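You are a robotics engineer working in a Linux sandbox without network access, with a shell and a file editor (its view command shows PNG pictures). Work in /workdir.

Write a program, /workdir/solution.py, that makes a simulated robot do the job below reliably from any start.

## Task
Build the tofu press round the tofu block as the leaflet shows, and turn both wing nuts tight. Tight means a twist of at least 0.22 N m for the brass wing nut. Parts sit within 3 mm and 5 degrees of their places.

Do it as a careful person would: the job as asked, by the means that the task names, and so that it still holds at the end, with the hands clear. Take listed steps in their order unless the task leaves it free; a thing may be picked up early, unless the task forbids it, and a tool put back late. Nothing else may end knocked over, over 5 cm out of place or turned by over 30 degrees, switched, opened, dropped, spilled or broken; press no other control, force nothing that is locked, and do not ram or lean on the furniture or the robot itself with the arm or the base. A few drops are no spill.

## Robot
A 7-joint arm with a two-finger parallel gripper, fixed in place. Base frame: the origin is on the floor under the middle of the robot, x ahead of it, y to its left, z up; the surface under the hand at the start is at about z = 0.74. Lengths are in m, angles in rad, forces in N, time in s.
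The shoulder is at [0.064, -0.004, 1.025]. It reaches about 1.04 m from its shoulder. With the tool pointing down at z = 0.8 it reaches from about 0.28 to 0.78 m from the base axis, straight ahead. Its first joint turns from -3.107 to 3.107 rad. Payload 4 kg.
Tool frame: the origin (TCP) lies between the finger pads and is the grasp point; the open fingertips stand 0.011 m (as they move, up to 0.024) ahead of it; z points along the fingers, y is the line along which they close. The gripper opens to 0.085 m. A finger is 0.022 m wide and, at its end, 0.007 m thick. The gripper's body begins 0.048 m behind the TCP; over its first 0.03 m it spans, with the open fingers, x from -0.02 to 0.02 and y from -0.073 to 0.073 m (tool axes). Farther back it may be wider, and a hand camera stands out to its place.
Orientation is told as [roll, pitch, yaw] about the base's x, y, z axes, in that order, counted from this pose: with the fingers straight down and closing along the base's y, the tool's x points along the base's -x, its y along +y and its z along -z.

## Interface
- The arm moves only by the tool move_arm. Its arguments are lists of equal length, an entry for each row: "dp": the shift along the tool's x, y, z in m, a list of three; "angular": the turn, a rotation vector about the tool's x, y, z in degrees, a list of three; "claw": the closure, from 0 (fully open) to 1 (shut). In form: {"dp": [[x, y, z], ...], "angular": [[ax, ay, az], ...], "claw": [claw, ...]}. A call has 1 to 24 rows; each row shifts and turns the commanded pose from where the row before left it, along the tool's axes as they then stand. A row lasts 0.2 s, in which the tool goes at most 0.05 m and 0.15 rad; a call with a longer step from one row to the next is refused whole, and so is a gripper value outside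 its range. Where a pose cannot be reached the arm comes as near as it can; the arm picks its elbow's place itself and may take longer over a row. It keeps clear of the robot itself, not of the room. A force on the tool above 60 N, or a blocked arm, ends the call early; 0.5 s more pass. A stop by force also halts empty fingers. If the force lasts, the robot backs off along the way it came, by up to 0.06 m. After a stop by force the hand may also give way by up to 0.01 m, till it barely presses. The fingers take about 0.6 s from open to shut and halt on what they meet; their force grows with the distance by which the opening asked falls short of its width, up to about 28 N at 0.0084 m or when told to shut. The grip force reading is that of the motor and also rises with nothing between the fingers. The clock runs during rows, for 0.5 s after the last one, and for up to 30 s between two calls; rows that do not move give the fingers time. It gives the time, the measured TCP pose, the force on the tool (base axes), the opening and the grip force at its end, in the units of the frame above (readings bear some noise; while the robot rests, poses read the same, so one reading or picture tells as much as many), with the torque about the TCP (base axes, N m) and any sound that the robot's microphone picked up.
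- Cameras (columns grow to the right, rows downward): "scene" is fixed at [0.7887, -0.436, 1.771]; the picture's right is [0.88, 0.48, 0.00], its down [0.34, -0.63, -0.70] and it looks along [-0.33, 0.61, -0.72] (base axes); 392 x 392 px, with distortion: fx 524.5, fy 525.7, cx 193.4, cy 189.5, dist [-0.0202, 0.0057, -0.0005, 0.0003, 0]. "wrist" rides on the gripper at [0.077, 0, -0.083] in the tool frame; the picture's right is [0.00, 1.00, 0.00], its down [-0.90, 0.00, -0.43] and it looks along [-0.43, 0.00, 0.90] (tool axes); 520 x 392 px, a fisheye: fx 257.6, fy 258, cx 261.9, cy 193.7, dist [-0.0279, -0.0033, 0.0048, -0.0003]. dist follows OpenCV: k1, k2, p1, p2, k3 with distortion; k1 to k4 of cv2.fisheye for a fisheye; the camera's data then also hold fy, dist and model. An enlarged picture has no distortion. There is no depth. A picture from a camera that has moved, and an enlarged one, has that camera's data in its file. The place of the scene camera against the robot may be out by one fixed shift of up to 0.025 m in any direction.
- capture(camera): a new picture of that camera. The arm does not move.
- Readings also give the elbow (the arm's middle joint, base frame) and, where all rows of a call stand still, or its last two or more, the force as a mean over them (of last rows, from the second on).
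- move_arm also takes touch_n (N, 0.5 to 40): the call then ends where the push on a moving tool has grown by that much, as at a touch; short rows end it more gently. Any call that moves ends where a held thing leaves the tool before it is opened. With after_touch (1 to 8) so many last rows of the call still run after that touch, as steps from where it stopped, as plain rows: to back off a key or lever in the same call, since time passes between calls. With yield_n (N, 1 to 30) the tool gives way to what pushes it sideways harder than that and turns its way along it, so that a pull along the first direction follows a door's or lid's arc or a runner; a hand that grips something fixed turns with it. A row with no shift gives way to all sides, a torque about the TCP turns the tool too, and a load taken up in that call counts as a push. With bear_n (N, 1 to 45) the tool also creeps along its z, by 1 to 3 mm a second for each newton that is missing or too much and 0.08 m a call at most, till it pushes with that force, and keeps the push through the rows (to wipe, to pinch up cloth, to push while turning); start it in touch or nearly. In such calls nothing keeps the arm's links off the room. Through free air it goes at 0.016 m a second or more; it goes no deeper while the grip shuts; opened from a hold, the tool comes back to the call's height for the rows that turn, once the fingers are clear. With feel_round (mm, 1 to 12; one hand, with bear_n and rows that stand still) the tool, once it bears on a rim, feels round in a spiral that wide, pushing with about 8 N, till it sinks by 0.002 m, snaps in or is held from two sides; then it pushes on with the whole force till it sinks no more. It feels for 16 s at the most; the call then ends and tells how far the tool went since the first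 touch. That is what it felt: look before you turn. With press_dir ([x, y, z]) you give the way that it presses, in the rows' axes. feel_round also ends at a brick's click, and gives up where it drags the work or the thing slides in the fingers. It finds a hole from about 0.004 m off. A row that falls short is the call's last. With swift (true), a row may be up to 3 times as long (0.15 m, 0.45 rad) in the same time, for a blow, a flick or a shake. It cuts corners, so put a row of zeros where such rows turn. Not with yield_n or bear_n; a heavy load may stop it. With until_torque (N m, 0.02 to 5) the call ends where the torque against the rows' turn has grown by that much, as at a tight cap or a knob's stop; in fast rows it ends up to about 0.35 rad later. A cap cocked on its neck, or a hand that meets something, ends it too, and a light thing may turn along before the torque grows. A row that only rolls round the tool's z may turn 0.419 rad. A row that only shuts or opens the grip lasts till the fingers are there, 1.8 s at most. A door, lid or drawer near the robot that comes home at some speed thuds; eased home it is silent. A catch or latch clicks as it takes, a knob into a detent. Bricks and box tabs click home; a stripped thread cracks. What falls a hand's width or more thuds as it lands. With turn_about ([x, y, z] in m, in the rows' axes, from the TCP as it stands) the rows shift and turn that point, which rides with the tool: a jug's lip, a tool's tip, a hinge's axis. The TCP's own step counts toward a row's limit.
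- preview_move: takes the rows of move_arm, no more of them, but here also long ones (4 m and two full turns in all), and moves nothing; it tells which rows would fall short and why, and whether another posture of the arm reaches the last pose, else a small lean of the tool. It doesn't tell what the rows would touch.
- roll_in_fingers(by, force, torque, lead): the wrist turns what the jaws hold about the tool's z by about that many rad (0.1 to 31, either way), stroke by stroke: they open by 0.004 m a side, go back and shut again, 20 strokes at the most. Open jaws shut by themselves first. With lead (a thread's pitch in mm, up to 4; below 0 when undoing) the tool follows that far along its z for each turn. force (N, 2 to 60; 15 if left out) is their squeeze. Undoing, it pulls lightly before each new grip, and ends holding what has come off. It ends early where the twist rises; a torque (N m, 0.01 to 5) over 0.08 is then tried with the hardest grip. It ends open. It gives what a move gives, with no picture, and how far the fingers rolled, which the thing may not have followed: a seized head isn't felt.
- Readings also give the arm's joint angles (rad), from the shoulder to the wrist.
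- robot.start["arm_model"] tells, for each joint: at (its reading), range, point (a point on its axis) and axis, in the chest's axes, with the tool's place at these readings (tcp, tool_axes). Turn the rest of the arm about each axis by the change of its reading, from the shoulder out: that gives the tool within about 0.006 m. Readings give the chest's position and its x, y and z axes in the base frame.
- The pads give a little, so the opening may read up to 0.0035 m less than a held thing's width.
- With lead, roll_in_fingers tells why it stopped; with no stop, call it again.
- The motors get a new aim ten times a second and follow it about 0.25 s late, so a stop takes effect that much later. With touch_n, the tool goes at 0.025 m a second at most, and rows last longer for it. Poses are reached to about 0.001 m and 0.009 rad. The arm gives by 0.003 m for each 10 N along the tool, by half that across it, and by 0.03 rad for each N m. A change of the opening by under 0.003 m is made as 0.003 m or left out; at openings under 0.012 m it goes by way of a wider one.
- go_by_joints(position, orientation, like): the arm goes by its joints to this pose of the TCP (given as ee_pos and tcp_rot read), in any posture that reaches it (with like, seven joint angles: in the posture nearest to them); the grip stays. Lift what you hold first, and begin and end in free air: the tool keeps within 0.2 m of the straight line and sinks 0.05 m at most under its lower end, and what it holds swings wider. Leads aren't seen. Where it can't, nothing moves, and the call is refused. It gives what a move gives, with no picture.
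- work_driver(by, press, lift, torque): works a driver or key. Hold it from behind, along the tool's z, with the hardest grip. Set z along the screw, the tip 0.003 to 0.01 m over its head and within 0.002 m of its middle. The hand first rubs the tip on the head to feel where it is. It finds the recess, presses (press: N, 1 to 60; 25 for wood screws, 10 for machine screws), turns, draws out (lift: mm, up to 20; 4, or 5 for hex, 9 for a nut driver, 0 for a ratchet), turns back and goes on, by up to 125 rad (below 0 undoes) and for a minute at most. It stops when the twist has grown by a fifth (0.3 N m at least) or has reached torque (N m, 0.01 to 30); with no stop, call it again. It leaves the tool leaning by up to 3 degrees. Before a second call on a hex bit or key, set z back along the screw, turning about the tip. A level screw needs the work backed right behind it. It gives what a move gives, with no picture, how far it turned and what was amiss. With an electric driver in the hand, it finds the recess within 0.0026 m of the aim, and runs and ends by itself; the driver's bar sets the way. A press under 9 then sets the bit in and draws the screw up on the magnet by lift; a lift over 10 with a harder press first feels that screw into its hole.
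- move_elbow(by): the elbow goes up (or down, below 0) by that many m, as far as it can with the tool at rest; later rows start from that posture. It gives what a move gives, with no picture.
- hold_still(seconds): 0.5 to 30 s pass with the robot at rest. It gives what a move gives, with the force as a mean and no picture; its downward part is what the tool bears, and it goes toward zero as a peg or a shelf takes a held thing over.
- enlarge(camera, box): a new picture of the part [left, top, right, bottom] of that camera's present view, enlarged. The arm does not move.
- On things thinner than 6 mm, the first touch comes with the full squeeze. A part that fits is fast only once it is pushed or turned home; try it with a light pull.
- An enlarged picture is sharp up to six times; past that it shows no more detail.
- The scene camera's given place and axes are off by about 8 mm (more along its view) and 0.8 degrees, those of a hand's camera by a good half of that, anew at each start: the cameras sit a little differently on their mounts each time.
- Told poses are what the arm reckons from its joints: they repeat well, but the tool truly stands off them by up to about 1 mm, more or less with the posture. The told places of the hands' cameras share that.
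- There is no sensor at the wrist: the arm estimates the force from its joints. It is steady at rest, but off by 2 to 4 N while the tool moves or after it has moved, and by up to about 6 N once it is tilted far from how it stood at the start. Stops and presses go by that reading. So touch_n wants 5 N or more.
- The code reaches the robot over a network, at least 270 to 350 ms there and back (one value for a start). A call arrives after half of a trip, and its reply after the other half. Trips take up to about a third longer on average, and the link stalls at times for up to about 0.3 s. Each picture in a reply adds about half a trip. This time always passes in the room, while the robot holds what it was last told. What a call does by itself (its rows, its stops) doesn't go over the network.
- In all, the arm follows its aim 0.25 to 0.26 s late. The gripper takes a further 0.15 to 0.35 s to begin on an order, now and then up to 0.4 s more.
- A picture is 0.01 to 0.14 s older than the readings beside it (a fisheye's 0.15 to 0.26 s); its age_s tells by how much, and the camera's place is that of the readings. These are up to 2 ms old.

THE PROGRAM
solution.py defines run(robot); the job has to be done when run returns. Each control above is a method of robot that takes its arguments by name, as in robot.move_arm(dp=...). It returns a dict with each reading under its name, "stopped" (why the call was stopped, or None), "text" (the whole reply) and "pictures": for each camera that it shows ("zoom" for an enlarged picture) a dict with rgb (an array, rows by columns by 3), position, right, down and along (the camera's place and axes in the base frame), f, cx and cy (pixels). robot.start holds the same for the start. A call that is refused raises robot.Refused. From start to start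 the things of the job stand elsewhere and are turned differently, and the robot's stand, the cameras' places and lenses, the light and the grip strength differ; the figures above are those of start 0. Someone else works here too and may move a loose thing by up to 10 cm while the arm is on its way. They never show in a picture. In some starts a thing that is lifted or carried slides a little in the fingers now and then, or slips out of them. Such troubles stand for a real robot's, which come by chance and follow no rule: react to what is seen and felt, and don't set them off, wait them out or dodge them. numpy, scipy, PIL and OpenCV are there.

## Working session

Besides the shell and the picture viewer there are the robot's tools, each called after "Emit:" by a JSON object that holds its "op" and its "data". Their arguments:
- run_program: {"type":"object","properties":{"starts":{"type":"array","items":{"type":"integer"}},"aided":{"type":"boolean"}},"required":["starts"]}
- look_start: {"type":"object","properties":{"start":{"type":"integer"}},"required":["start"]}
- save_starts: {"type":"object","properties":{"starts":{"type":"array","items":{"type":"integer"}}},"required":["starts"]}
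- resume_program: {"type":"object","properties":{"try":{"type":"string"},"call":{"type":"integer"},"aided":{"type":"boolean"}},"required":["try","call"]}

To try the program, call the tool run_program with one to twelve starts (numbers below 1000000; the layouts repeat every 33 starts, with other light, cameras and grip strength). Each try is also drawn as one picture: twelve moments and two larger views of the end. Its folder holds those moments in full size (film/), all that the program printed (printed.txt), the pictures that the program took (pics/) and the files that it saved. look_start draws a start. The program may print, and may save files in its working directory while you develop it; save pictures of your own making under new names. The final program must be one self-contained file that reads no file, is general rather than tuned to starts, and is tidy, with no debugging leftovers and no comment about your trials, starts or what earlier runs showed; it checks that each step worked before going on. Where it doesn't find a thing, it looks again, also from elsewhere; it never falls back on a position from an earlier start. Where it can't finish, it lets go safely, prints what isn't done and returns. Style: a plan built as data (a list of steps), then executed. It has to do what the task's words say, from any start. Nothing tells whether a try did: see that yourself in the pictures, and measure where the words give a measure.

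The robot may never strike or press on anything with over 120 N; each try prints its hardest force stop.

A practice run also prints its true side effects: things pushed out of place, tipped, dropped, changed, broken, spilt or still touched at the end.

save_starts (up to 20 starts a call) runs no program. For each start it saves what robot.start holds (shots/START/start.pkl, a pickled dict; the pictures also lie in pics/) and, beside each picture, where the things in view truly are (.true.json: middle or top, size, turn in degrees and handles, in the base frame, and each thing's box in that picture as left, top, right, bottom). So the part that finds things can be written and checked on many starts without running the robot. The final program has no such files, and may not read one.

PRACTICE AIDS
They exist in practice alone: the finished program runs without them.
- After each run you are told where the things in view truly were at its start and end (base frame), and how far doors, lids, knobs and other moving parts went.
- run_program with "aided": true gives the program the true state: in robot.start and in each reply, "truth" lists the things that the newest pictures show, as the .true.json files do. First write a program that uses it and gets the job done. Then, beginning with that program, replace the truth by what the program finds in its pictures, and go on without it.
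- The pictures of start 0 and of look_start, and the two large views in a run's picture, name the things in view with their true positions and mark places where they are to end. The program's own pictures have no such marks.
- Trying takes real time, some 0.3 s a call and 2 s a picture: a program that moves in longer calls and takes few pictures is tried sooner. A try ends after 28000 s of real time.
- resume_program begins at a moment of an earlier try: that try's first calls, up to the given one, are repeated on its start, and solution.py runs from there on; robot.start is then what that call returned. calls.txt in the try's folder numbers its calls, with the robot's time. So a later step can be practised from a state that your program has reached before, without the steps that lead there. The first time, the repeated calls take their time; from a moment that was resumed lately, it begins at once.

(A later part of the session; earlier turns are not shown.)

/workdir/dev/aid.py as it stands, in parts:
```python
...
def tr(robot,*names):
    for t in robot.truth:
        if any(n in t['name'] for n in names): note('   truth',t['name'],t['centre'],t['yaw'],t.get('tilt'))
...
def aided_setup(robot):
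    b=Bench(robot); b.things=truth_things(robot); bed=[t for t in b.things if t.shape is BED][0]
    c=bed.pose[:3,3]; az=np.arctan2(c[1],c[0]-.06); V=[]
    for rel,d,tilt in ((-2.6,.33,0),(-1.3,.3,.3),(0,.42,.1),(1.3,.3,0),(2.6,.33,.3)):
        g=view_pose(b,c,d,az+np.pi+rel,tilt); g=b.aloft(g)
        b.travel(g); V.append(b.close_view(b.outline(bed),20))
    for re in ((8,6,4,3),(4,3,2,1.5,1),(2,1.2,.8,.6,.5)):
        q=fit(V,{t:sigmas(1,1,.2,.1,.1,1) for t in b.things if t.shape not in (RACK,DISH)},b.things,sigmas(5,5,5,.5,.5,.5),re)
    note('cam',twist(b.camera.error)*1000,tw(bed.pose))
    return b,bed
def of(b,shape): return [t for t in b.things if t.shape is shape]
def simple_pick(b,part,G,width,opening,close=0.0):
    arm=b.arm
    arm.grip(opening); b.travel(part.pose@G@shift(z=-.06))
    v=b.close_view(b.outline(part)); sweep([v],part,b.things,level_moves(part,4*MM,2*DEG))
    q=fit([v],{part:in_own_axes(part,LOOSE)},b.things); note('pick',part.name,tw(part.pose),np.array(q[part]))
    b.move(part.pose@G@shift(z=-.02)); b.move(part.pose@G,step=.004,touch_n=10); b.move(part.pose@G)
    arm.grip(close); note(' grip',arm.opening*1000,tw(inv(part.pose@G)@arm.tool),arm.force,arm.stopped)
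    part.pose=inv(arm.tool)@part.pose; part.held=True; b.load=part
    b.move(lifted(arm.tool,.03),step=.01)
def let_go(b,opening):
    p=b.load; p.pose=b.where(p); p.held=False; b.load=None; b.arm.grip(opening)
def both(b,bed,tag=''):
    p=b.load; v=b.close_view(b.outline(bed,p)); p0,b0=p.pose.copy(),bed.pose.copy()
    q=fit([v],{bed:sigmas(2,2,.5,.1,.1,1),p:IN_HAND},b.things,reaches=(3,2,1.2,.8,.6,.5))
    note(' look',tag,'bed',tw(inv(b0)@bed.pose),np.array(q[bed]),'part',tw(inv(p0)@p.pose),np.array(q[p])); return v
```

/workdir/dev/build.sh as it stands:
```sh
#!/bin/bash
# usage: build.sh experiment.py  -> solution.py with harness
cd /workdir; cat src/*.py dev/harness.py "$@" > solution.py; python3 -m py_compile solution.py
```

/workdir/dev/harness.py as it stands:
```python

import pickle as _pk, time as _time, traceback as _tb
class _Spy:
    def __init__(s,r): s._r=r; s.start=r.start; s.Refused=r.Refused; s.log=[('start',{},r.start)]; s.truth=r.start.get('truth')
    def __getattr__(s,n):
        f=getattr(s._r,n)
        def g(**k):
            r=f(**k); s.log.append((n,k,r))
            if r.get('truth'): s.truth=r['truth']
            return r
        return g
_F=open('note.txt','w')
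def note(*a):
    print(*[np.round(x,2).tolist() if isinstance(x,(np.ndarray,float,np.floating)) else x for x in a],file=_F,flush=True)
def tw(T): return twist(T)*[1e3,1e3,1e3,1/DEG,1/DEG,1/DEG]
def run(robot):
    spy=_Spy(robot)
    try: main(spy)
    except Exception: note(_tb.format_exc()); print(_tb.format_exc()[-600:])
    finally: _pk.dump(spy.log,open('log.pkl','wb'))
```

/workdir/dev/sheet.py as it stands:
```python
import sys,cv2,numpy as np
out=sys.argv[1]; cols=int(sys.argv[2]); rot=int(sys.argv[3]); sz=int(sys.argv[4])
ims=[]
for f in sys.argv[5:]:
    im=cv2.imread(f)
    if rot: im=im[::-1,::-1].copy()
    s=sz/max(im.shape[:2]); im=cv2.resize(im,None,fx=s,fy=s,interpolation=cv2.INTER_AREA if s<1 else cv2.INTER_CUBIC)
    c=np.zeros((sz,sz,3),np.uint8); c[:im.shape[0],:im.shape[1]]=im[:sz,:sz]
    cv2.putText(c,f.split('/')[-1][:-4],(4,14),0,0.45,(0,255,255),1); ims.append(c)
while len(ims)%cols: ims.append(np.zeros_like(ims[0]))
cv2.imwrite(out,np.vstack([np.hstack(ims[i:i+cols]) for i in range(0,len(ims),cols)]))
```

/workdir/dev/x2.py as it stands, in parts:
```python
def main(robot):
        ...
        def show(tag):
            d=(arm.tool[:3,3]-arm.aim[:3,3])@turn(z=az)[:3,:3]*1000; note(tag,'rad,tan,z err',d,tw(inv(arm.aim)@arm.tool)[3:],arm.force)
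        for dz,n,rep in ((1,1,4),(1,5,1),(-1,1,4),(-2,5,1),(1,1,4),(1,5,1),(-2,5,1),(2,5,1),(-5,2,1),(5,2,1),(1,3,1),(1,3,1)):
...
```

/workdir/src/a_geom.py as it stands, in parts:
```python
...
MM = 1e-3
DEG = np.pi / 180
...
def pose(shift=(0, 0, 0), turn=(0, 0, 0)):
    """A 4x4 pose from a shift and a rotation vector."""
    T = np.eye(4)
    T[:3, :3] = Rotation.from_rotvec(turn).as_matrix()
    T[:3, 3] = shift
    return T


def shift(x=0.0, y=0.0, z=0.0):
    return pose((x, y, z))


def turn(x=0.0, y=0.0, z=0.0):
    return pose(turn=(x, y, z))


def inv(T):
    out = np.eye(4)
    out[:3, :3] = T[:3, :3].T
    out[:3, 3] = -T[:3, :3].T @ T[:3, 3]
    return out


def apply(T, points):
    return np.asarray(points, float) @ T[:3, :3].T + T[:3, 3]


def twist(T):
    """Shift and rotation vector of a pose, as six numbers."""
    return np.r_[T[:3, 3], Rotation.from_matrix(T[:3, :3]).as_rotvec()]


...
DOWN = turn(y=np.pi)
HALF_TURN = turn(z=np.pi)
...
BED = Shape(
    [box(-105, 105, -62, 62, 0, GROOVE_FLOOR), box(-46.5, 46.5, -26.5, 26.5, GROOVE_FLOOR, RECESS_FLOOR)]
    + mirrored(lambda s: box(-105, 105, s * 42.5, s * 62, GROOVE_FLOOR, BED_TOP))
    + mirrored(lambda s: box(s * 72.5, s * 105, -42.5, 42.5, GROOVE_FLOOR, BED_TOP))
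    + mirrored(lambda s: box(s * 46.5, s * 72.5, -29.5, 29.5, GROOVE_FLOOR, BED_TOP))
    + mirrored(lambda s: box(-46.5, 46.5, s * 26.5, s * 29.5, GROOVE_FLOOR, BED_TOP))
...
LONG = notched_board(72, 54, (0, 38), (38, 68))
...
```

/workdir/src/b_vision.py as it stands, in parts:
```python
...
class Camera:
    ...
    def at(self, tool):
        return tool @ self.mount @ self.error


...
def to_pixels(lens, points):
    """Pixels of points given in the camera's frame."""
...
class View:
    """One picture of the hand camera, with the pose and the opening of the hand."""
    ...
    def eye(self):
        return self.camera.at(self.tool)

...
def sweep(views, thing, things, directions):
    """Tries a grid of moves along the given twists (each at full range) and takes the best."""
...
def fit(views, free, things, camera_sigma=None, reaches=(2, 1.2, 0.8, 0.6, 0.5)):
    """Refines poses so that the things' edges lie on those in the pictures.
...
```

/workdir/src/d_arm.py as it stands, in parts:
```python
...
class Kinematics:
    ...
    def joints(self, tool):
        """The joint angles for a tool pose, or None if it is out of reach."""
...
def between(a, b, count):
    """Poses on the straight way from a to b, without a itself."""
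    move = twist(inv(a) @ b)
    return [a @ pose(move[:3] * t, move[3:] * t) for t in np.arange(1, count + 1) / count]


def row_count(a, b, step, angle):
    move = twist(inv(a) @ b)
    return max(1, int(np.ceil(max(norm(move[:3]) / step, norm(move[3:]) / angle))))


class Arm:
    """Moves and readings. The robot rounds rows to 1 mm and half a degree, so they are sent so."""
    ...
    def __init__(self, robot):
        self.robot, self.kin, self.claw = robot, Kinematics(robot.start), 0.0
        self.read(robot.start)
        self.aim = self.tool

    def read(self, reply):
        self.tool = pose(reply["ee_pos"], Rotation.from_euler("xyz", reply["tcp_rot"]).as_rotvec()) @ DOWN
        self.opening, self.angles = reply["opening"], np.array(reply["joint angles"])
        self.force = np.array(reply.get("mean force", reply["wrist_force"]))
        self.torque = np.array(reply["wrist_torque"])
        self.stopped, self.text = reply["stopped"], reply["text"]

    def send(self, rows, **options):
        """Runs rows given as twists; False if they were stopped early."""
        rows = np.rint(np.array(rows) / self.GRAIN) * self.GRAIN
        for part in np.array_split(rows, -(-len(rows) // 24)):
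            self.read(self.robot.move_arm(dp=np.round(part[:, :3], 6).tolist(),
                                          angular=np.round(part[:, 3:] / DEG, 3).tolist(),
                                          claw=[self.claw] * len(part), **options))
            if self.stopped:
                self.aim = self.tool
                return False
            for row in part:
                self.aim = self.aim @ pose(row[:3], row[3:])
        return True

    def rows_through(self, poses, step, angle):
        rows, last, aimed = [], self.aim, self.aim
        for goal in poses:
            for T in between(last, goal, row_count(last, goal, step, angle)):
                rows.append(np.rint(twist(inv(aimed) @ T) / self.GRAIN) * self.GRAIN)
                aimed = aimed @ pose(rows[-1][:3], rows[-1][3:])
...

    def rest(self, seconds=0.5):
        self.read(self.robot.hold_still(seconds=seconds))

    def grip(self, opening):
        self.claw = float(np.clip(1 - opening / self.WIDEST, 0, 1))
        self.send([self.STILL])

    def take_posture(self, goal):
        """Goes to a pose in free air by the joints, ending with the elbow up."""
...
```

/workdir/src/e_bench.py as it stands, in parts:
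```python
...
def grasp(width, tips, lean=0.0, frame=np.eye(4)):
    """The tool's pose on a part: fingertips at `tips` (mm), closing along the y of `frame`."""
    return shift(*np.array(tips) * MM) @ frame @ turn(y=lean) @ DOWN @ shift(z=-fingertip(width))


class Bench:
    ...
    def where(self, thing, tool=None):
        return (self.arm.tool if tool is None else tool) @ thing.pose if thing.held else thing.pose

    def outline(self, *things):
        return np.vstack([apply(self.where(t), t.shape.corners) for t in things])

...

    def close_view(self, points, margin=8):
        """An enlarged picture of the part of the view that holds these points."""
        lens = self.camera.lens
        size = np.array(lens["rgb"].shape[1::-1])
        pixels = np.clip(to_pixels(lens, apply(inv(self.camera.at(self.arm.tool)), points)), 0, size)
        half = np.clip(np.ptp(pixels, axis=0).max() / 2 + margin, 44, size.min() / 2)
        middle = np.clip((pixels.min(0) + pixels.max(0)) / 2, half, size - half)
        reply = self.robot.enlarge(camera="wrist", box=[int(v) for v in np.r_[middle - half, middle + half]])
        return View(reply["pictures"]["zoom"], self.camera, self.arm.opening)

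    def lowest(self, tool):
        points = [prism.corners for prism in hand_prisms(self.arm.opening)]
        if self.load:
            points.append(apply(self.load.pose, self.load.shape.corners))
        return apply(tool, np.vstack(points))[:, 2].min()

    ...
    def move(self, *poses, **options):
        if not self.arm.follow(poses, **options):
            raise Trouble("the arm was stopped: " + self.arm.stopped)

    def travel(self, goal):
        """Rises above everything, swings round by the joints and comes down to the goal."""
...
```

Emit:
{"op": "run_program", "data": {"starts": [2], "aided": true}}

```text
start 2: the program ran to its end; ended at 89 s after 48 calls; force stops 0; side effects: none; picture: runs/013_start2/film.png
truly, at the start (base frame, m): steel press bed middle [0.417, 0.099, 0.805], turned 116.0 degrees; slatted drain board middle [0.601, 0.104, 0.747], turned -107.0 degrees; firm tofu block middle [0.411, -0.133, 0.765], turned -120.0 degrees; long side board middle [0.57, 0.385, 0.78], turned -124.0 degrees; long side board middle [0.612, 0.357, 0.78], turned -124.0 degrees; short end board middle [0.487, 0.441, 0.776], turned -124.0 degrees; short end board middle [0.529, 0.413, 0.776], turned -124.0 degrees; press lid middle [0.357, -0.296, 0.755], turned -29.0 degrees; dark cross bar middle [0.591, -0.147, 0.747], turned 80.0 degrees; brass wing nut middle [0.348, 0.27, 0.749], turned -104.0 degrees; brass wing nut middle [0.301, 0.436, 0.749], turned 60.0 degrees; blue tofu dish middle [0.411, -0.133, 0.745], turned -117.0 degrees; leaflet middle [0.794, 0.058, 0.873], turned -91.0 degrees; board rack middle [0.549, 0.399, 0.749], turned -124.0 degrees
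truly, at the end (base frame, m): steel press bed middle [0.417, 0.099, 0.805], turned 116.0 degrees; slatted drain board middle [0.601, 0.104, 0.747], turned -107.0 degrees; firm tofu block middle [0.411, -0.133, 0.765], turned -120.0 degrees; long side board middle [0.57, 0.385, 0.78], turned -124.0 degrees; long side board middle [0.612, 0.357, 0.78], turned -124.0 degrees; short end board middle [0.487, 0.441, 0.776], turned -124.0 degrees; short end board middle [0.529, 0.413, 0.776], turned -124.0 degrees; press lid middle [0.357, -0.296, 0.755], turned -29.0 degrees; dark cross bar middle [0.591, -0.147, 0.747], turned 80.0 degrees; brass wing nut middle [0.348, 0.27, 0.749], turned -104.0 degrees; brass wing nut middle [0.301, 0.436, 0.749], turned 60.0 degrees; leaflet middle [0.794, 0.058, 0.873], turned -91.0 degrees; board rack middle [0.549, 0.399, 0.749], turned -124.0 degrees; blue tofu dish middle [0.411, -0.133, 0.745], turned -117.0 degrees
```

```bash
cd /workdir && cat $(ls -d runs/* | tail -1)/note.txt | sed 's/rad,tan,z err//'
```

```text
True
(1, 1)  [-0.15, -0.17, 0.2] [0.0, 0.0, 0.0] [-0.47, -0.49, 0.54]
(1, 1)  [0.07, -0.12, 0.2] [0.0, 0.0, 0.0] [-0.57, -0.57, 0.78]
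(1, 1)  [-0.19, 0.05, 0.2] [0.0, 0.0, 0.0] [-0.16, -0.5, 0.89]
(1, 1)  [-0.02, -0.1, 0.1] [0.0, 0.0, 0.0] [0.06, -0.3, 0.47]
(1, 5)  [-0.17, -0.27, 0.5] [0.0, 0.0, 0.0] [-0.25, 0.7, -0.76]
(-1, 1)  [-0.17, 0.15, 0.8] [0.0, 0.0, 0.0] [0.05, 0.51, -0.89]
(-1, 1)  [-0.19, 0.05, 0.8] [0.0, 0.0, 0.0] [-0.17, -0.2, -0.85]
(-1, 1)  [-0.12, -0.07, 0.6] [0.0, 0.0, 0.0] [-0.23, 0.31, -0.28]
(-1, 1)  [-0.02, -0.1, 0.6] [0.0, 0.0, 0.0] [-0.56, 0.79, 0.32]
(-2, 5)  [-0.07, -0.29, 0.6] [0.0, 0.0, 0.0] [-0.16, 0.94, 0.24]
(1, 1)  [-0.44, -0.1, 0.5] [0.0, 0.0, 0.0] [-0.53, 0.51, 0.17]
(1, 1)  [-0.32, -0.02, 0.4] [0.0, 0.0, 0.0] [-0.88, 1.3, 0.07]
(1, 1)  [-0.36, -0.22, 0.4] [0.0, 0.0, 0.0] [-1.23, 1.09, 0.35]
(1, 1)  [-0.27, -0.24, 0.6] [0.0, 0.0, 0.0] [-1.38, 1.21, -0.02]
(1, 5)  [-0.12, -0.07, 0.4] [0.0, 0.0, 0.0] [-0.62, 0.82, 0.77]
(-2, 5)  [-0.32, -0.02, 0.6] [0.0, 0.0, 0.0] [-0.21, 0.91, -0.16]
(2, 5)  [0.39, -0.1, 0.1] [0.0, 0.0, 0.0] [-0.29, 0.91, 0.38]
(-5, 2)  [0.07, -0.12, 0.2] [0.0, 0.0, 0.0] [-0.51, -0.34, -0.13]
(5, 2)  [-0.53, -0.07, 0.5] [0.0, 0.0, 0.0] [-1.01, 0.3, -0.84]
(1, 3)  [-0.12, -0.07, 0.9] [0.0, 0.0, 0.0] [-0.07, -0.04, -1.17]
(1, 3)  [-0.12, -0.07, 0.9] [0.0, 0.0, 0.0] [-0.17, -0.04, -0.68]
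rest  [-0.12, -0.07, 0.9] [0.0, 0.0, 0.0] [-0.15, -0.07, -0.68]
True
(1, 1)  [0.63, -1.03, 0.0] [0.0, 0.0, 0.0] [-0.9, 0.25, 0.56]
(1, 1)  [0.76, -0.85, 0.2] [0.0, 0.0, 0.0] [-0.77, 0.33, 0.48]
(1, 1)  [0.65, -0.93, 0.0] [0.0, 0.0, 0.0] [-0.82, -0.24, 0.75]
(1, 1)  [0.76, -0.85, 0.2] [0.0, 0.0, 0.0] [-0.69, -0.18, 0.84]
(1, 5)  [0.65, -0.93, 0.4] [0.0, 0.0, 0.0] [-0.58, -0.7, 0.26]
(-1, 1)  [0.99, -0.69, 0.8] [0.0, 0.0, 0.0] [-0.32, -0.67, -0.2]
(-1, 1)  [0.84, -0.96, 0.8] [0.0, 0.0, 0.0] [0.0, -0.37, -0.28]
(-1, 1)  [0.75, -0.95, -0.3] [0.0, 0.0, 0.0] [0.21, -0.08, -0.23]
(-1, 1)  [0.78, -0.75, -0.1] [0.0, 0.0, 0.0] [0.02, 0.28, -0.24]
(-2, 5)  [0.86, -0.86, 0.5] [0.0, 0.0, 0.0] [-0.64, 0.69, -0.47]
(1, 1)  [0.8, -0.65, 0.4] [0.0, 0.0, 0.0] [-0.77, 0.29, -0.68]
(1, 1)  [0.78, -0.75, 0.2] [0.0, 0.0, 0.0] [-0.38, 0.66, -0.46]
(1, 1)  [0.66, -0.83, 0.3] [0.0, 0.0, 0.0] [-0.24, 1.1, -0.24]
(1, 1)  [0.63, -1.03, 0.2] [0.0, 0.0, 0.0] [-0.59, 0.8, 0.06]
(1, 5)  [0.89, -0.16, 0.5] [0.0, 0.0, 0.0] [0.02, -0.31, 0.56]
(-2, 5)  [0.59, -0.11, 0.3] [0.0, 0.0, 0.0] [0.08, -0.14, -0.74]
(2, 5)  [0.59, -0.11, 0.4] [0.0, 0.0, 0.0] [-0.57, -0.32, -0.87]
(-5, 2)  [0.47, -0.19, 0.3] [0.0, 0.0, 0.0] [-0.47, -0.75, 0.5]
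(5, 2)  [0.49, -0.09, 0.2] [0.0, 0.0, 0.0] [-1.26, 0.35, -0.63]
(1, 3)  [0.47, -0.19, 0.8] [0.0, 0.0, 0.0] [-0.59, 0.29, -0.16]
(1, 3)  [0.69, -0.12, 0.1] [0.0, 0.0, 0.0] [-0.98, 0.01, -0.56]
rest  [0.69, -0.12, 0.3] [0.0, 0.0, 0.0] [-0.95, -0.01, -0.55]
```

```bash
cd /workdir && cat > dev/x2.py <<'EOF'

def main(robot):
    arm=Arm(robot); kin=arm.kin
    g=pose([.5,.1,0.96])@turn(z=-2.5)@DOWN
    arm.take_posture(g); aim=g; rng=np.random.default_rng(0); note(tw(inv(aim)@arm.tool))
    for sc in [0.001]*10+[0.003]*10+[.03]*10+[0.0005]*10:
        goal=(aim if sc<.01 else g)@pose(rng.uniform(-1,1,3)*sc,rng.uniform(-1,1,3)*sc*8); rows=[]; last=aim
        for T in between(aim,goal,row_count(aim,goal,.02,.1)): rows.append(twist(inv(last)@T)); last=T
        rows=np.array(rows+[np.zeros(6)]*2)
        arm.read(robot.move_arm(dp=rows[:,:3].tolist(),angular=(rows[:,3:]/DEG).tolist(),claw=[0]*len(rows))); aim=goal
        note(sc*1000,tw(inv(aim)@arm.tool))
EOF
dev/build.sh dev/x2.py
```

```text
(no output)
```

Emit:
{"op": "run_program", "data": {"starts": [2], "aided": true}}

```text
start 2: the program ran to its end; ended at 67 s after 41 calls; force stops 0; side effects: none; picture: runs/014_start2/film.png
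truly, at the start (base frame, m): steel press bed middle [0.417, 0.099, 0.805], turned 116.0 degrees; slatted drain board middle [0.601, 0.104, 0.747], turned -107.0 degrees; firm tofu block middle [0.411, -0.133, 0.765], turned -120.0 degrees; long side board middle [0.57, 0.385, 0.78], turned -124.0 degrees; long side board middle [0.612, 0.357, 0.78], turned -124.0 degrees; short end board middle [0.487, 0.441, 0.776], turned -124.0 degrees; short end board middle [0.529, 0.413, 0.776], turned -124.0 degrees; press lid middle [0.357, -0.296, 0.755], turned -29.0 degrees; dark cross bar middle [0.591, -0.147, 0.747], turned 80.0 degrees; brass wing nut middle [0.348, 0.27, 0.749], turned -104.0 degrees; brass wing nut middle [0.301, 0.436, 0.749], turned 60.0 degrees; blue tofu dish middle [0.411, -0.133, 0.745], turned -117.0 degrees; leaflet middle [0.794, 0.058, 0.873], turned -91.0 degrees; board rack middle [0.549, 0.399, 0.749], turned -124.0 degrees
truly, at the end (base frame, m): steel press bed middle [0.417, 0.099, 0.805], turned 116.0 degrees; slatted drain board middle [0.601, 0.104, 0.747], turned -107.0 degrees; firm tofu block middle [0.411, -0.133, 0.765], turned -120.0 degrees; long side board middle [0.57, 0.385, 0.78], turned -124.0 degrees; long side board middle [0.612, 0.357, 0.78], turned -124.0 degrees; short end board middle [0.487, 0.441, 0.776], turned -124.0 degrees; short end board middle [0.529, 0.413, 0.776], turned -124.0 degrees; press lid middle [0.357, -0.296, 0.755], turned -29.0 degrees; dark cross bar middle [0.591, -0.147, 0.747], turned 80.0 degrees; brass wing nut middle [0.348, 0.27, 0.749], turned -104.0 degrees; brass wing nut middle [0.301, 0.436, 0.749], turned 60.0 degrees; leaflet middle [0.794, 0.058, 0.873], turned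 -91.0 degrees; blue tofu dish middle [0.411, -0.133, 0.745], turned -117.0 degrees; board rack middle [0.549, 0.399, 0.749], turned -124.0 degrees
```

```bash
cd /workdir && cat $(ls -d runs/* | tail -1)/note.txt
```

```text
[0.48, 0.36, -0.2, 0.17, -0.11, 0.06]
1.0 [-0.2, -0.48, 0.01, 0.15, 0.11, 0.2]
1.0 [-0.38, 0.2, 0.03, -0.24, -0.18, 0.14]
1.0 [-0.39, 0.17, 0.38, 0.06, 0.01, 0.1]
1.0 [0.07, 0.11, 0.22, -0.12, -0.15, -0.04]
1.0 [0.12, -0.07, 0.13, -0.04, 0.2, -0.17]
1.0 [-0.41, 0.4, -0.45, -0.24, 0.17, 0.0]
1.0 [-0.35, -0.46, -0.11, -0.11, 0.11, 0.17]
1.0 [-0.38, -0.02, 0.11, -0.01, -0.16, 0.06]
1.0 [0.41, 0.18, 0.53, 0.3, -0.05, -0.06]
1.0 [-0.31, -0.05, 0.51, -0.02, 0.2, -0.1]
3.0 [0.35, -0.25, 0.07, -0.2, 0.3, -0.12]
3.0 [0.49, 0.45, 0.35, 0.07, -0.06, 0.03]
3.0 [-0.02, 0.3, -0.04, 0.25, -0.01, 0.1]
3.0 [0.03, 0.36, 0.38, 0.18, -0.1, -0.22]
3.0 [-0.51, 0.31, 0.61, 0.01, 0.16, 0.06]
3.0 [0.09, 0.36, -0.19, -0.03, -0.18, -0.13]
3.0 [0.02, 0.39, -0.16, -0.05, 0.1, 0.2]
3.0 [0.29, -0.4, 0.23, -0.18, -0.22, 0.07]
3.0 [0.24, 0.65, 0.19, 0.25, 0.05, -0.18]
3.0 [-0.02, 0.54, -0.33, 0.16, -0.04, 0.21]
30.0 [-0.2, -0.25, -0.03, 0.01, 0.21, 0.12]
30.0 [-0.11, -0.46, 0.38, 0.0, -0.04, 0.06]
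30.0 [-0.14, -0.07, -0.03, 0.0, -0.04, -0.23]
30.0 [0.19, 0.87, 0.66, 0.1, -0.01, 0.11]
30.0 [-0.3, 0.36, 0.18, -0.07, -0.16, -0.07]
30.0 [0.2, 0.34, 0.34, -0.09, -0.02, -0.2]
30.0 [0.34, 0.03, -0.21, 0.26, -0.12, -0.17]
30.0 [-0.32, 0.27, 0.12, -0.24, 0.12, -0.2]
30.0 [-0.16, -0.11, -0.33, 0.11, -0.2, -0.15]
30.0 [-0.01, 0.33, -0.89, -0.17, 0.02, 0.09]
0.5 [-0.15, 0.36, -0.12, -0.24, -0.07, 0.24]
0.5 [0.04, -0.17, -0.35, -0.28, 0.07, 0.23]
0.5 [-0.41, 0.65, 0.35, -0.31, 0.29, 0.1]
0.5 [0.3, 0.18, -0.09, -0.07, 0.04, -0.24]
0.5 [-0.01, 0.2, 0.21, 0.12, 0.04, -0.35]
0.5 [0.4, 0.37, 0.65, 0.02, 0.23, -0.3]
0.5 [0.02, 0.4, 0.24, -0.1, 0.04, -0.13]
0.5 [0.39, -0.05, -0.14, -0.16, 0.04, 0.02]
0.5 [0.2, 0.15, -0.26, -0.15, 0.04, -0.11]
0.5 [0.62, 0.05, -0.05, -0.29, 0.04, -0.33]
```

```bash
cd /workdir && python3 - <<'EOF'
s=open('src/d_arm.py').read()
a=s.index("    def send(self"); b=s.index("    def rest(self")
s=s[:a]+'''    def send(self, rows, **options):
        """Runs rows given as twists; False if they were stopped early."""
        for part in np.array_split(np.array(rows), -(-len(rows) // 24)):
            self.read(self.robot.move_arm(dp=part[:, :3].tolist(), angular=(part[:, 3:] / DEG).tolist(),
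                                          claw=[self.claw] * len(part), **options))
            if self.stopped:
                self.aim = self.tool
                return False
            for row in part:
                self.aim = self.aim @ pose(row[:3], row[3:])
        return True

    def follow(self, poses, step=0.03, angle=7 * DEG, **options):
        way = [self.aim]
        for goal in poses:
            way += between(way[-1], goal, row_count(way[-1], goal, step, angle))
        return self.send([twist(inv(a) @ b) for a, b in zip(way, way[1:])] + [self.STILL] * 2, **options)

'''+s[b:]
s=s.replace("        self.aim = self.tool\n        return True\n","        self.aim = self.tool if self.stopped else goal\n        return True\n")
open('src/d_arm.py','w').write(s)
s=open('src/e_bench.py').read()
a=s.index("    def close_view(self"); b=s.index("    def lowest(self")
s=s[:a]+'''    def close_views(self, points, margin=8, most=3):
        """Enlarged pictures that together hold these points."""
        lens = self.camera.lens
        size = np.array(lens["rgb"].shape[1::-1])
        pixels = np.clip(to_pixels(lens, apply(inv(self.camera.at(self.arm.tool)), points)), 0, size)
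        low, high = pixels.min(0) - margin, pixels.max(0) + margin
        count = int(np.clip(np.ceil((high - low).max() / max((high - low).min(), 150) - 0.15), 1, most))
        half = np.clip(max((high - low).min(), (high - low).max() / count) / 2, 44, 130)
        slack = np.maximum((high - low) / 2 - half, 0) * (count > 1)
        views = []
        for t in np.linspace(-1, 1, count):
            middle = np.clip((low + high) / 2 + t * slack, half, size - half)
            reply = self.robot.enlarge(camera="wrist", box=[int(v) for v in np.r_[middle - half, middle + half]])
            views.append(View(reply["pictures"]["zoom"], self.camera, self.arm.opening))
        return views

'''+s[b:]
s=s.replace("np.vstack([apply(self.where(t), t.shape.corners) for t in things])","np.vstack([apply(self.where(t), t.shape.points) for t in things])")
open('src/e_bench.py','w').write(s)
s=open('dev/aid.py').read()
s=s.replace("V.append(b.close_view(b.outline(bed),20))","V+=b.close_views(b.outline(bed),15,1)")
s=s.replace("v=b.close_view(b.outline(part)); sweep([v],","v=b.close_views(b.outline(part)); sweep(v,").replace("q=fit([v],{part:","q=fit(v,{part:")
s=s.replace("v=b.close_view(b.outline(bed,p))","v=b.close_views(np.vstack([apply(bed.pose,BED.points[BED.points[:,2]<.023]),b.outline(p)]),0)").replace("q=fit([v],{bed:","q=fit(v,{bed:")
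s+='''
def best(b,opts,f): return min(opts,key=lambda o:max(abs(q[6]) if (q:=b.kin.joints(T)) is not None else 9 for T in f(o)))
def about(point,*turns):
    T=shift(*np.array(point)*MM); R=np.eye(4)
    for t in turns: R=R@t
    return T@R@inv(T)
'''
open('dev/aid.py','w').write(s)
EOF
cat > dev/x3.py <<'EOF'

def main(robot):
    b,bed=aided_setup(robot); arm=b.arm
    part=of(b,LONG)[0]; P=shift(0,.036,.022); I=np.eye(4)
    G=best(b,[grasp(.012,(0,0,61.5),0,F) for F in (I,HALF_TURN)],lambda G:[part.pose@G])
    simple_pick(b,part,G,.012,.03)
    F=best(b,[I,HALF_TURN],lambda F:[bed.pose@P@F@G])
    def tool(off): return bed.pose@P@off@F@inv(part.pose)
    def rel(): return tw(inv(bed.pose@P)@b.where(part)@F)
    b.travel(tool(shift(z=.06))); both(b,bed)
    def way(x,y,z,roll,pitch): return shift(x*MM,y*MM,z*MM)@about((72,6,0),turn(y=pitch*DEG),turn(x=-roll*DEG))
    def regrip():
        let_go(b,.022); b.move(bed.pose@P@shift(z=-.008)@F@G); part.pose=bed.pose@P@shift(z=-.008)@F
        arm.grip(0); part.pose=inv(arm.tool)@part.pose; part.held=True; b.load=part
    for mode,dx,dy in (('tilt',0,0),('tilt',1,1),('tilt',-1,-1),('tilt',1,-1),('tilt',-1,1),('feel',0,0),('feel',1,1),('feel',-1,-1.5)):
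        b.move(tool(shift(z=.006)),step=.003); both(b,bed); note(mode,dx,dy,tw(inv(G)@inv(part.pose))); E=shift(dx*MM,dy*MM)
        f0=arm.force
        if mode=='tilt':
            for w in ((-2.5,-2.5,3,10,3),(-2.5,-2.5,-2,10,3),(1.3,1.3,-3,10,3),(1.3,.5,-5,0,3),(1.3,0,-7,0,3),(1,0,-7,0,0),(0,0,-8,0,0)):
                arm.follow([tool(E@way(*w))],step=.002,angle=1*DEG); note('   ',w,tw(inv(arm.aim)@arm.tool),arm.force-f0,arm.stopped)
        else:
            b.move(tool(E@shift(z=.001)),step=.002); a=arm.tool
            arm.send([arm.STILL]*4,bear_n=8,feel_round=3); note('   ',arm.text[:500]); arm.aim=arm.tool
        both(b,bed); note('  end',rel())
        if rel()[2]<-5: regrip()
    tr(robot,'bed','long')
EOF
dev/build.sh dev/aid.py dev/x3.py
```

```text
(no output)
```

Emit:
{"op": "run_program", "data": {"starts": [2], "aided": true}}

```text
start 2: the program ran to its end; ended at 261 s after 140 calls; force stops 0; side effects: tp side0 is still touched; picture: runs/015_start2/film.png
truly, at the start (base frame, m): steel press bed middle [0.417, 0.099, 0.805], turned 116.0 degrees; slatted drain board middle [0.601, 0.104, 0.747], turned -107.0 degrees; firm tofu block middle [0.411, -0.133, 0.765], turned -120.0 degrees; long side board middle [0.57, 0.385, 0.78], turned -124.0 degrees; long side board middle [0.612, 0.357, 0.78], turned -124.0 degrees; short end board middle [0.487, 0.441, 0.776], turned -124.0 degrees; short end board middle [0.529, 0.413, 0.776], turned -124.0 degrees; press lid middle [0.357, -0.296, 0.755], turned -29.0 degrees; dark cross bar middle [0.591, -0.147, 0.747], turned 80.0 degrees; brass wing nut middle [0.348, 0.27, 0.749], turned -104.0 degrees; brass wing nut middle [0.301, 0.436, 0.749], turned 60.0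 degrees; blue tofu dish middle [0.411, -0.133, 0.745], turned -117.0 degrees; leaflet middle [0.794, 0.058, 0.873], turned -91.0 degrees; board rack middle [0.549, 0.399, 0.749], turned -124.0 degrees
truly, at the end (base frame, m): steel press bed middle [0.417, 0.099, 0.805], turned 116.0 degrees; slatted drain board middle [0.601, 0.104, 0.747], turned -107.0 degrees; firm tofu block middle [0.411, -0.133, 0.765], turned -120.0 degrees; long side board middle [0.384, 0.084, 0.788], turned 116.0 degrees; long side board middle [0.612, 0.357, 0.78], turned -124.0 degrees; short end board middle [0.487, 0.441, 0.776], turned -124.0 degrees; short end board middle [0.529, 0.413, 0.776], turned -124.0 degrees; press lid middle [0.357, -0.296, 0.755], turned -29.0 degrees; dark cross bar middle [0.591, -0.147, 0.747], turned 80.0 degrees; brass wing nut middle [0.348, 0.27, 0.749], turned -104.0 degrees; brass wing nut middle [0.301, 0.436, 0.749], turned 60.0 degrees; blue tofu dish middle [0.411, -0.133, 0.745], turned -117.0 degrees; board rack middle [0.549, 0.399, 0.749], turned -124.0 degrees; leaflet middle [0.794, 0.058, 0.873], turned -91.0 degrees
```

```bash
cd /workdir && cat $(ls -d runs/* | tail -1)/note.txt
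```

```text
cam [-1.79, -3.31, 7.34, -5.37, 7.17, 5.69] [416.61, 99.21, 740.63, 0.16, -0.0, 115.73]
pick long side board [569.91, 384.87, 746.0, 0.02, 0.01, -124.15] [0.95, 0.31]
 grip 12.0 [0.02, 0.12, 0.16, -0.11, -0.13, -0.05] [-0.6, 0.73, -0.23] None
 look  bed [-0.18, 0.23, -0.55, 0.02, -0.01, 0.06] [0.91, 0.85] part [-0.57, -0.04, -0.63, -0.2, -0.67, -0.08] [0.98, 0.27]
 look  bed [-0.16, -0.26, 0.02, -0.01, -0.01, 0.01] [0.87, 1.07] part [0.08, -0.16, -0.06, -0.16, 0.08, -0.02] [0.98, 0.34]
tilt 0 0 [-1.35, -0.22, -0.52, -0.47, 0.45, -0.15]
    (-2.5, -2.5, 3, 10, 3) [-0.56, 0.23, -0.27, -0.23, -0.1, 0.21] [0.07, 0.57, -0.06] None
    (-2.5, -2.5, -2, 10, 3) [-0.91, 0.05, -0.26, 0.23, 0.19, 0.17] [-0.11, -0.82, 0.06] None
    (1.3, 1.3, -3, 10, 3) [0.06, -0.66, -0.68, 0.24, 0.34, 0.03] [3.12, -1.4, 0.53] None
    (1.3, 0.5, -5, 0, 3) [0.24, 0.44, -0.05, 0.15, 0.4, 0.17] [2.0, -2.2, 0.93] None
    (1.3, 0, -7, 0, 3) [0.48, 0.62, 0.46, 0.04, 0.4, 0.17] [2.06, -2.22, 0.35] None
    (1, 0, -7, 0, 0) [-0.16, 0.33, 0.04, -0.08, 0.31, -0.07] [1.73, -1.31, 0.02] None
    (0, 0, -8, 0, 0) [-0.97, 0.42, -0.17, -0.13, 0.08, -0.01] [0.89, -0.14, 0.42] None
 look  bed [-0.05, 0.22, -0.08, -0.04, 0.02, 0.01] [0.97, 1.11] part [-0.38, -0.3, 0.2, -0.23, 0.34, 0.01] [0.99, 0.39]
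  end [0.52, 0.09, -7.53, -0.06, 0.4, 0.01]
 look  bed [0.34, -0.1, 0.06, -0.05, 0.01, -0.06] [0.97, 1.08] part [0.75, 0.07, -0.59, -0.71, -0.44, 0.05] [0.98, 0.36]
tilt 1 1 [-0.89, -0.36, -0.38, -0.96, 0.31, -0.17]
    (-2.5, -2.5, 3, 10, 3) [-0.34, -0.33, -0.06, -0.2, 0.03, -0.34] [0.05, -0.55, -0.28] None
    (-2.5, -2.5, -2, 10, 3) [0.14, 0.28, -0.43, -0.32, 0.03, -0.34] [0.16, -0.42, 0.62] None
    (1.3, 1.3, -3, 10, 3) [1.33, -1.12, -1.55, 0.58, 0.37, 0.01] [3.64, -1.51, 2.87] None
    (1.3, 0.5, -5, 0, 3) [1.98, -0.34, -3.27, 0.15, 0.05, 0.12] [3.07, -4.79, 8.67] None
    (1.3, 0, -7, 0, 3) [2.62, -0.54, -4.54, 0.14, 0.04, 0.24] [3.16, -5.4, 10.66] None
    (1, 0, -7, 0, 0) [1.14, -0.61, -1.39, 0.26, 0.7, -0.04] [3.48, -2.65, 2.43] None
    (0, 0, -8, 0, 0) [0.58, -0.62, -1.0, 0.15, 0.47, -0.1] [2.58, -1.98, 2.56] None
 look  bed [-0.27, 0.03, 0.02, -0.04, 0.01, 0.05] [0.96, 1.11] part [0.05, -0.07, 0.35, -0.04, -0.25, 0.04] [0.99, 0.38]
  end [0.08, 0.03, -6.65, -0.16, 0.21, 0.1]
 look  bed [0.06, 0.24, -0.11, -0.04, 0.01, -0.03] [0.95, 1.07] part [-0.66, -0.06, 0.37, -0.66, 0.47, 0.0] [0.96, 0.37]
tilt -1 -1 [-0.17, -0.24, 0.19, -0.71, -0.1, -0.11]
    (-2.5, -2.5, 3, 10, 3) [-0.05, 0.7, -0.11, -0.03, 0.24, -0.06] [0.74, 0.74, -0.25] None
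    (-2.5, -2.5, -2, 10, 3) [-0.3, 0.76, -0.33, -0.2, 0.13, -0.05] [-0.31, 0.64, 1.15] None
    (1.3, 1.3, -3, 10, 3) [0.91, 0.3, -0.09, 0.24, 0.4, 0.2] [2.3, -0.69, 0.81] None
    (1.3, 0.5, -5, 0, 3) [0.72, 1.54, -0.2, 0.18, 0.5, -0.09] [1.16, -1.9, 0.1] None
    (1.3, 0, -7, 0, 3) [0.69, 1.02, -0.6, 0.06, 0.5, -0.09] [0.73, -2.57, 0.51] None
    (1, 0, -7, 0, 0) [0.12, 0.78, -0.09, -0.06, 0.47, -0.14] [0.67, -1.03, 0.39] None
    (0, 0, -8, 0, 0) [-0.08, 0.5, -0.19, -0.18, 0.29, -0.15] [0.37, -0.43, 2.36] None
 look  bed [0.15, -0.18, -0.09, -0.05, 0.02, 0.04] [0.96, 1.1] part [1.04, -0.44, -0.64, -0.43, -0.5, -0.01] [0.99, 0.42]
  end [-0.45, -0.5, -8.33, -0.2, -0.23, 0.09]
 look  bed [-0.02, -0.05, 0.2, -0.04, 0.01, -0.05] [0.97, 1.09] part [-0.08, -0.06, -0.18, -0.72, -0.45, 0.07] [0.98, 0.36]
tilt 1 -1 [-0.63, -0.27, 0.28, -0.63, 0.4, -0.14]
    (-2.5, -2.5, 3, 10, 3) [-0.54, 0.17, -0.02, -0.38, 0.02, 0.02] [-0.68, 1.8, 1.03] None
    (-2.5, -2.5, -2, 10, 3) [-0.55, 0.21, -0.44, -0.38, 0.02, 0.02] [-0.88, 0.04, 2.66] None
    (1.3, 1.3, -3, 10, 3) [0.43, -0.01, -0.15, -0.05, 0.84, 0.05] [1.8, -0.38, 2.4] None
    (1.3, 0.5, -5, 0, 3) [0.66, 1.09, -0.67, -0.23, 0.78, -0.01] [0.09, -3.45, 1.58] None
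    (1.3, 0, -7, 0, 3) [1.07, 0.47, -0.15, -0.23, 0.67, -0.02] [-0.84, -3.51, 2.55] None
    (1, 0, -7, 0, 0) [0.22, 0.65, -0.53, -0.06, 0.63, -0.12] [-0.11, -1.49, 2.47] None
    (0, 0, -8, 0, 0) [-0.46, 0.69, -1.23, 0.05, 0.46, -0.12] [-0.22, -0.88, 3.83] None
 look  bed [-0.12, -0.0, -0.17, -0.02, 0.02, 0.03] [0.97, 1.1] part [-0.4, -0.32, -0.01, -0.26, 0.35, 0.01] [0.99, 0.42]
  end [0.51, -0.72, -6.58, -0.29, 0.79, 0.1]
 look  bed [-0.04, 0.0, 0.04, -0.01, -0.01, -0.02] [0.97, 1.09] part [0.4, -0.03, -0.43, -0.62, -0.45, 0.07] [0.98, 0.36]
tilt -1 1 [-0.27, -0.34, -0.38, -0.82, 0.71, -0.17]
    (-2.5, -2.5, 3, 10, 3) [0.02, 0.27, -0.2, -0.09, 0.29, -0.27] [1.65, -0.01, -0.58] None
    (-2.5, -2.5, -2, 10, 3) [0.26, 0.27, 0.22, -0.15, 0.29, -0.27] [1.31, -0.37, 0.31] None
    (1.3, 1.3, -3, 10, 3) [0.51, -0.8, -0.82, 0.45, 0.35, 0.12] [3.11, 0.82, 0.42] None
    (1.3, 0.5, -5, 0, 3) [-0.42, 0.55, -0.52, -0.06, 0.23, -0.09] [2.3, 1.26, 0.07] None
    (1.3, 0, -7, 0, 3) [-0.47, 0.83, 0.18, -0.06, 0.12, -0.1] [1.03, 0.28, 0.03] None
    (1, 0, -7, 0, 0) [-0.3, 0.74, -0.73, -0.08, 0.31, -0.14] [0.9, 2.16, 0.72] None
    (0, 0, -8, 0, 0) [-0.81, 0.42, -0.84, -0.08, 0.14, -0.14] [-0.37, 3.2, 1.78] None
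 look  bed [0.1, -0.03, -0.15, -0.03, 0.01, -0.0] [0.96, 1.1] part [-1.48, -0.14, 1.11, -0.09, 0.87, 0.04] [0.83, 0.42]
  end [-1.98, 1.4, -5.88, 0.02, 1.0, 0.19]
 look  bed [0.17, 0.11, -0.09, -0.01, 0.02, -0.03] [0.97, 1.08] part [-0.86, 0.11, 0.48, -0.94, -0.23, -0.06] [0.99, 0.35]
feel 0 0 [-1.08, -0.43, -0.21, -1.18, 0.39, 0.02]
    clock: 216.8
ee_pos: [0.3826, 0.0842, 0.8401]
tcp_rot: [0.01, 0.021, 2.025]
wrist_force: [-0.1, 0.6, -0.7]
mean force: [0.35, 0.97, 6.47]
wrist_torque: [-0.28, -0.05, 0.11]
opening: 0.012
gripper_force: 40.6
joint angles: [0.321, 0.398, 0.065, 2.164, -0.005, 0.586, -1.375]
elbow: [0.217, 0.047, 1.4129]
joints allow a turn about the tool's z of: [2.967, -5.76]
the tool went since the first touch: [-0.001, 0.0008, 0.0001]
chest position: [0.0002, -0.0, 1.0246]
chest axes: [[1.0, 0.0, 0.0], [0.0, 1
 look  bed [-0.37, -0.19, 0.14, -0.01, 0.03, 0.06] [0.96, 1.11] part [0.92, -0.22, 0.22, -0.22, -0.71, -0.19] [0.98, 0.37]
  end [0.3, 0.35, -7.33, -0.57, 0.1, 0.07]
 look  bed [0.43, -0.04, 0.1, 0.04, -0.04, -0.03] [0.97, 0.97] part [0.73, -0.11, -0.28, 0.63, -0.5, 0.02] [1.0, 0.38]
feel 1 1 [0.16, 0.18, -0.03, 0.54, 0.61, -0.15]
    clock: 237.2
ee_pos: [0.3853, 0.082, 0.8392]
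tcp_rot: [-0.005, -0.003, 2.035]
wrist_force: [-0.4, 0.2, -0.1]
mean force: [0.16, -1.21, 6.83]
wrist_torque: [-0.1, 0.06, 0.08]
opening: 0.012
gripper_force: 40.8
joint angles: [0.274, 0.398, 0.045, 2.169, -0.042, 0.571, -1.306]
elbow: [0.2191, 0.039, 1.4132]
joints allow a turn about the tool's z of: [2.967, -5.585]
the tool went since the first touch: [0.0013, -0.0008, 0.0]
chest position: [0.0002, -0.0, 1.0246]
chest axes: [[1.0, 0.0, 0.0], [0.0, 
 look  bed [-0.58, 0.14, -0.32, -0.01, 0.0, 0.02] [0.87, 1.11] part [0.23, -0.01, 0.34, -0.03, -0.16, -0.27] [0.97, 0.41]
  end [0.24, -0.31, -7.73, 0.46, -0.91, 0.39]
 look  bed [0.46, -0.05, -0.03, 0.03, 0.02, -0.1] [0.97, 1.06] part [0.11, -0.13, -0.1, 0.41, -0.47, 0.17] [0.99, 0.38]
feel -1 -1.5 [-0.21, 0.13, -0.25, 0.41, 0.33, -0.07]
    clock: 255.4
ee_pos: [0.3839, 0.0838, 0.8396]
tcp_rot: [-0.019, 0.015, 2.014]
wrist_force: [-0.3, 0.8, -0.3]
mean force: [-2.32, 1.8, 7.08]
wrist_torque: [-0.26, -0.08, 0.07]
opening: 0.012
gripper_force: 40.8
joint angles: [0.316, 0.387, 0.072, 2.19, -0.03, 0.545, -1.353]
elbow: [0.2131, 0.0441, 1.4138]
joints allow a turn about the tool's z of: [2.967, -5.76]
the tool went since the first touch: [-0.0018, 0.001, 0.0002]
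chest position: [0.0002, -0.0, 1.0246]
chest axes: [[1.0, 0.0001, 0.0], [-
 look  bed [-0.15, -0.09, 0.08, -0.01, -0.02, 0.05] [0.95, 1.02] part [0.5, 0.29, 0.57, 0.3, -0.56, 0.19] [0.99, 0.38]
  end [0.06, -0.74, -7.4, -0.18, 0.0, -0.22]
   truth steel press bed [0.417, 0.099, 0.805] 116.0 0
   truth long side board [0.384, 0.084, 0.788] 116.0 1
   truth long side board [0.612, 0.357, 0.78] -124.0 0
```

```bash
cd /workdir && python3 - <<'EOF'
s=open('dev/x3.py').read()
s=s[:s.index("    for mode,dx,dy in")]+'''    b.move(tool(shift(z=.006)),step=.003); both(b,bed)
    for dx,dy in ((0,0),(0,1),(0,-1),(0,1.5),(0,-1.5),(0,2),(0,-2),(1,0),(-1,0),(1.5,0),(-1.5,0),(2,0),(-2,0),(0,3),(3,0)):
        b.move(tool(shift(z=.006)),step=.003); both(b,bed); E=shift(dx*MM,dy*MM)
        b.move(tool(E@shift(z=.001)),step=.002); f0=arm.force; r0=rel()
        arm.follow([tool(E@shift(z=-.003))],step=.001); r1=rel(); f1=arm.force-f0
        arm.follow([tool(E@shift(z=-.006))],step=.001)
        note('RES',dx,dy,r0[[0,1,2,5]],r1[:3],f1,rel()[:3],arm.force-f0)
        if rel()[2]<-4: b.move(tool(shift(z=-.007))); regrip()
    tr(robot,'bed','long')
'''
open('dev/x3.py','w').write(s)
EOF
dev/build.sh dev/aid.py dev/x3.py
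```

```text
(no output)
```

Emit:
{"op": "run_program", "data": {"starts": [2], "aided": true}}

```text
start 2: the program ran to its end; ended at 266 s after 160 calls; force stops 0; side effects: tp side0 is still touched; picture: runs/016_start2/film.png
truly, at the start (base frame, m): steel press bed middle [0.417, 0.099, 0.805], turned 116.0 degrees; slatted drain board middle [0.601, 0.104, 0.747], turned -107.0 degrees; firm tofu block middle [0.411, -0.133, 0.765], turned -120.0 degrees; long side board middle [0.57, 0.385, 0.78], turned -124.0 degrees; long side board middle [0.612, 0.357, 0.78], turned -124.0 degrees; short end board middle [0.487, 0.441, 0.776], turned -124.0 degrees; short end board middle [0.529, 0.413, 0.776], turned -124.0 degrees; press lid middle [0.357, -0.296, 0.755], turned -29.0 degrees; dark cross bar middle [0.591, -0.147, 0.747], turned 80.0 degrees; brass wing nut middle [0.348, 0.27, 0.749], turned -104.0 degrees; brass wing nut middle [0.301, 0.436, 0.749], turned 60.0 degrees; blue tofu dish middle [0.411, -0.133, 0.745], turned -117.0 degrees; leaflet middle [0.794, 0.058, 0.873], turned -91.0 degrees; board rack middle [0.549, 0.399, 0.749], turned -124.0 degrees
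truly, at the end (base frame, m): steel press bed middle [0.417, 0.099, 0.805], turned 116.0 degrees; slatted drain board middle [0.601, 0.104, 0.747], turned -107.0 degrees; firm tofu block middle [0.411, -0.133, 0.765], turned -120.0 degrees; long side board middle [0.384, 0.087, 0.794], turned 116.0 degrees; long side board middle [0.612, 0.357, 0.78], turned -124.0 degrees; short end board middle [0.487, 0.441, 0.776], turned -124.0 degrees; short end board middle [0.529, 0.413, 0.776], turned -124.0 degrees; press lid middle [0.357, -0.296, 0.755], turned -29.0 degrees; dark cross bar middle [0.591, -0.147, 0.747], turned 80.0 degrees; brass wing nut middle [0.348, 0.27, 0.749], turned -104.0 degrees; brass wing nut middle [0.301, 0.436, 0.749], turned 60.0 degrees; blue tofu dish middle [0.411, -0.133, 0.745], turned -117.0 degrees; board rack middle [0.549, 0.399, 0.749], turned -124.0 degrees; leaflet middle [0.794, 0.058, 0.873], turned -91.0 degrees
```

```bash
cd /workdir && grep -E "RES|Error" $(ls -d runs/* | tail -1)/note.txt;  R=$(ls -d runs/* | tail -1); python3 dev/sheet.py out/a.png 3 0 640 $(ls $R/pics/*zoom*.png | sed -n '8,13p')
```

```text
RES 0 0 [0.61, 0.06, 0.21, -0.04] [0.61, -0.39, -3.38] [0.29, 0.58, -0.36] [0.69, -0.21, -6.78] [-0.18, 0.31, -0.31]
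RES 0 1 [0.21, 0.56, 0.11, 0.05] [0.07, 0.34, -3.89] [-1.28, -0.56, -0.66] [0.02, 0.25, -5.89] [-1.03, -1.18, -0.52]
RES 0 -1 [0.34, -1.43, 0.94, 0.0] [0.23, -0.37, -1.86] [-0.86, -0.76, 3.59] [0.2, -0.72, -6.05] [-0.5, 0.97, 1.03]
RES 0 1.5 [0.47, 0.4, -0.08, 0.11] [0.07, 0.09, -2.98] [0.07, 0.56, -0.35] [-0.1, 0.38, -6.68] [1.51, 2.24, -0.67]
RES 0 -1.5 [0.68, -2.38, 0.48, 0.12] [0.8, -3.23, -0.63] [-1.0, -1.4, 7.26] [0.29, -3.76, -0.72] [-0.71, -1.77, 12.09]
RES 0 2 [1.26, 0.97, 0.72, 0.17] [-0.07, 0.33, -1.68] [1.79, -1.63, 4.06] [-0.1, 0.3, -5.17] [2.42, 0.0, 2.1]
RES 0 -2 [1.13, -2.98, 0.54, 0.06] [0.86, -3.2, -0.16] [0.44, 0.19, 7.26] [0.73, -3.47, -0.26] [-1.11, -0.15, 14.81]
RES 1 0 [1.55, -0.11, 1.38, 0.08] [2.77, -0.77, -0.92] [1.01, -1.92, 5.82] [1.88, -1.54, -2.22] [1.67, -4.22, 8.86]
RES -1 0 [-0.13, -0.3, 0.71, -0.04] [-0.17, -0.83, -3.19] [-0.56, -0.01, -0.41] [-0.22, -0.92, -5.69] [-0.54, 0.49, -0.01]
RES 1.5 0 [2.62, -0.54, 0.9, 0.16] [2.79, -1.35, -0.5] [-0.2, -0.65, 5.57] [1.72, -1.57, -2.4] [0.68, -2.08, 8.7]
RES -1.5 0 [-0.75, 0.06, 0.94, 0.06] [-0.93, -0.52, -3.06] [0.01, 0.02, 0.66] [-0.89, -0.66, -6.56] [-0.49, -0.71, 0.62]
RES 2 0 [2.98, -0.82, 0.5, 0.09] [2.78, -1.09, -0.9] [-0.61, -1.98, 5.69] [1.75, -1.19, -2.29] [0.79, -3.77, 8.74]
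RES -2 0 [-1.53, -0.78, 1.19, 0.13] [-1.06, -0.95, -3.32] [-1.31, 2.15, 0.68] [-1.2, -0.83, -5.22] [-0.77, 1.77, 0.85]
RES 0 3 [0.04, 2.6, 1.57, 0.1] [-0.18, 1.7, -0.13] [-1.51, -0.02, 5.48] [-0.38, 0.6, -0.23] [-2.21, 0.44, 12.86]
RES 3 0 [2.76, -0.51, 1.97, 0.16] [3.19, -1.35, -0.83] [0.16, -1.2, 5.74] [2.29, -1.36, -2.33] [0.56, -2.93, 8.24]
```

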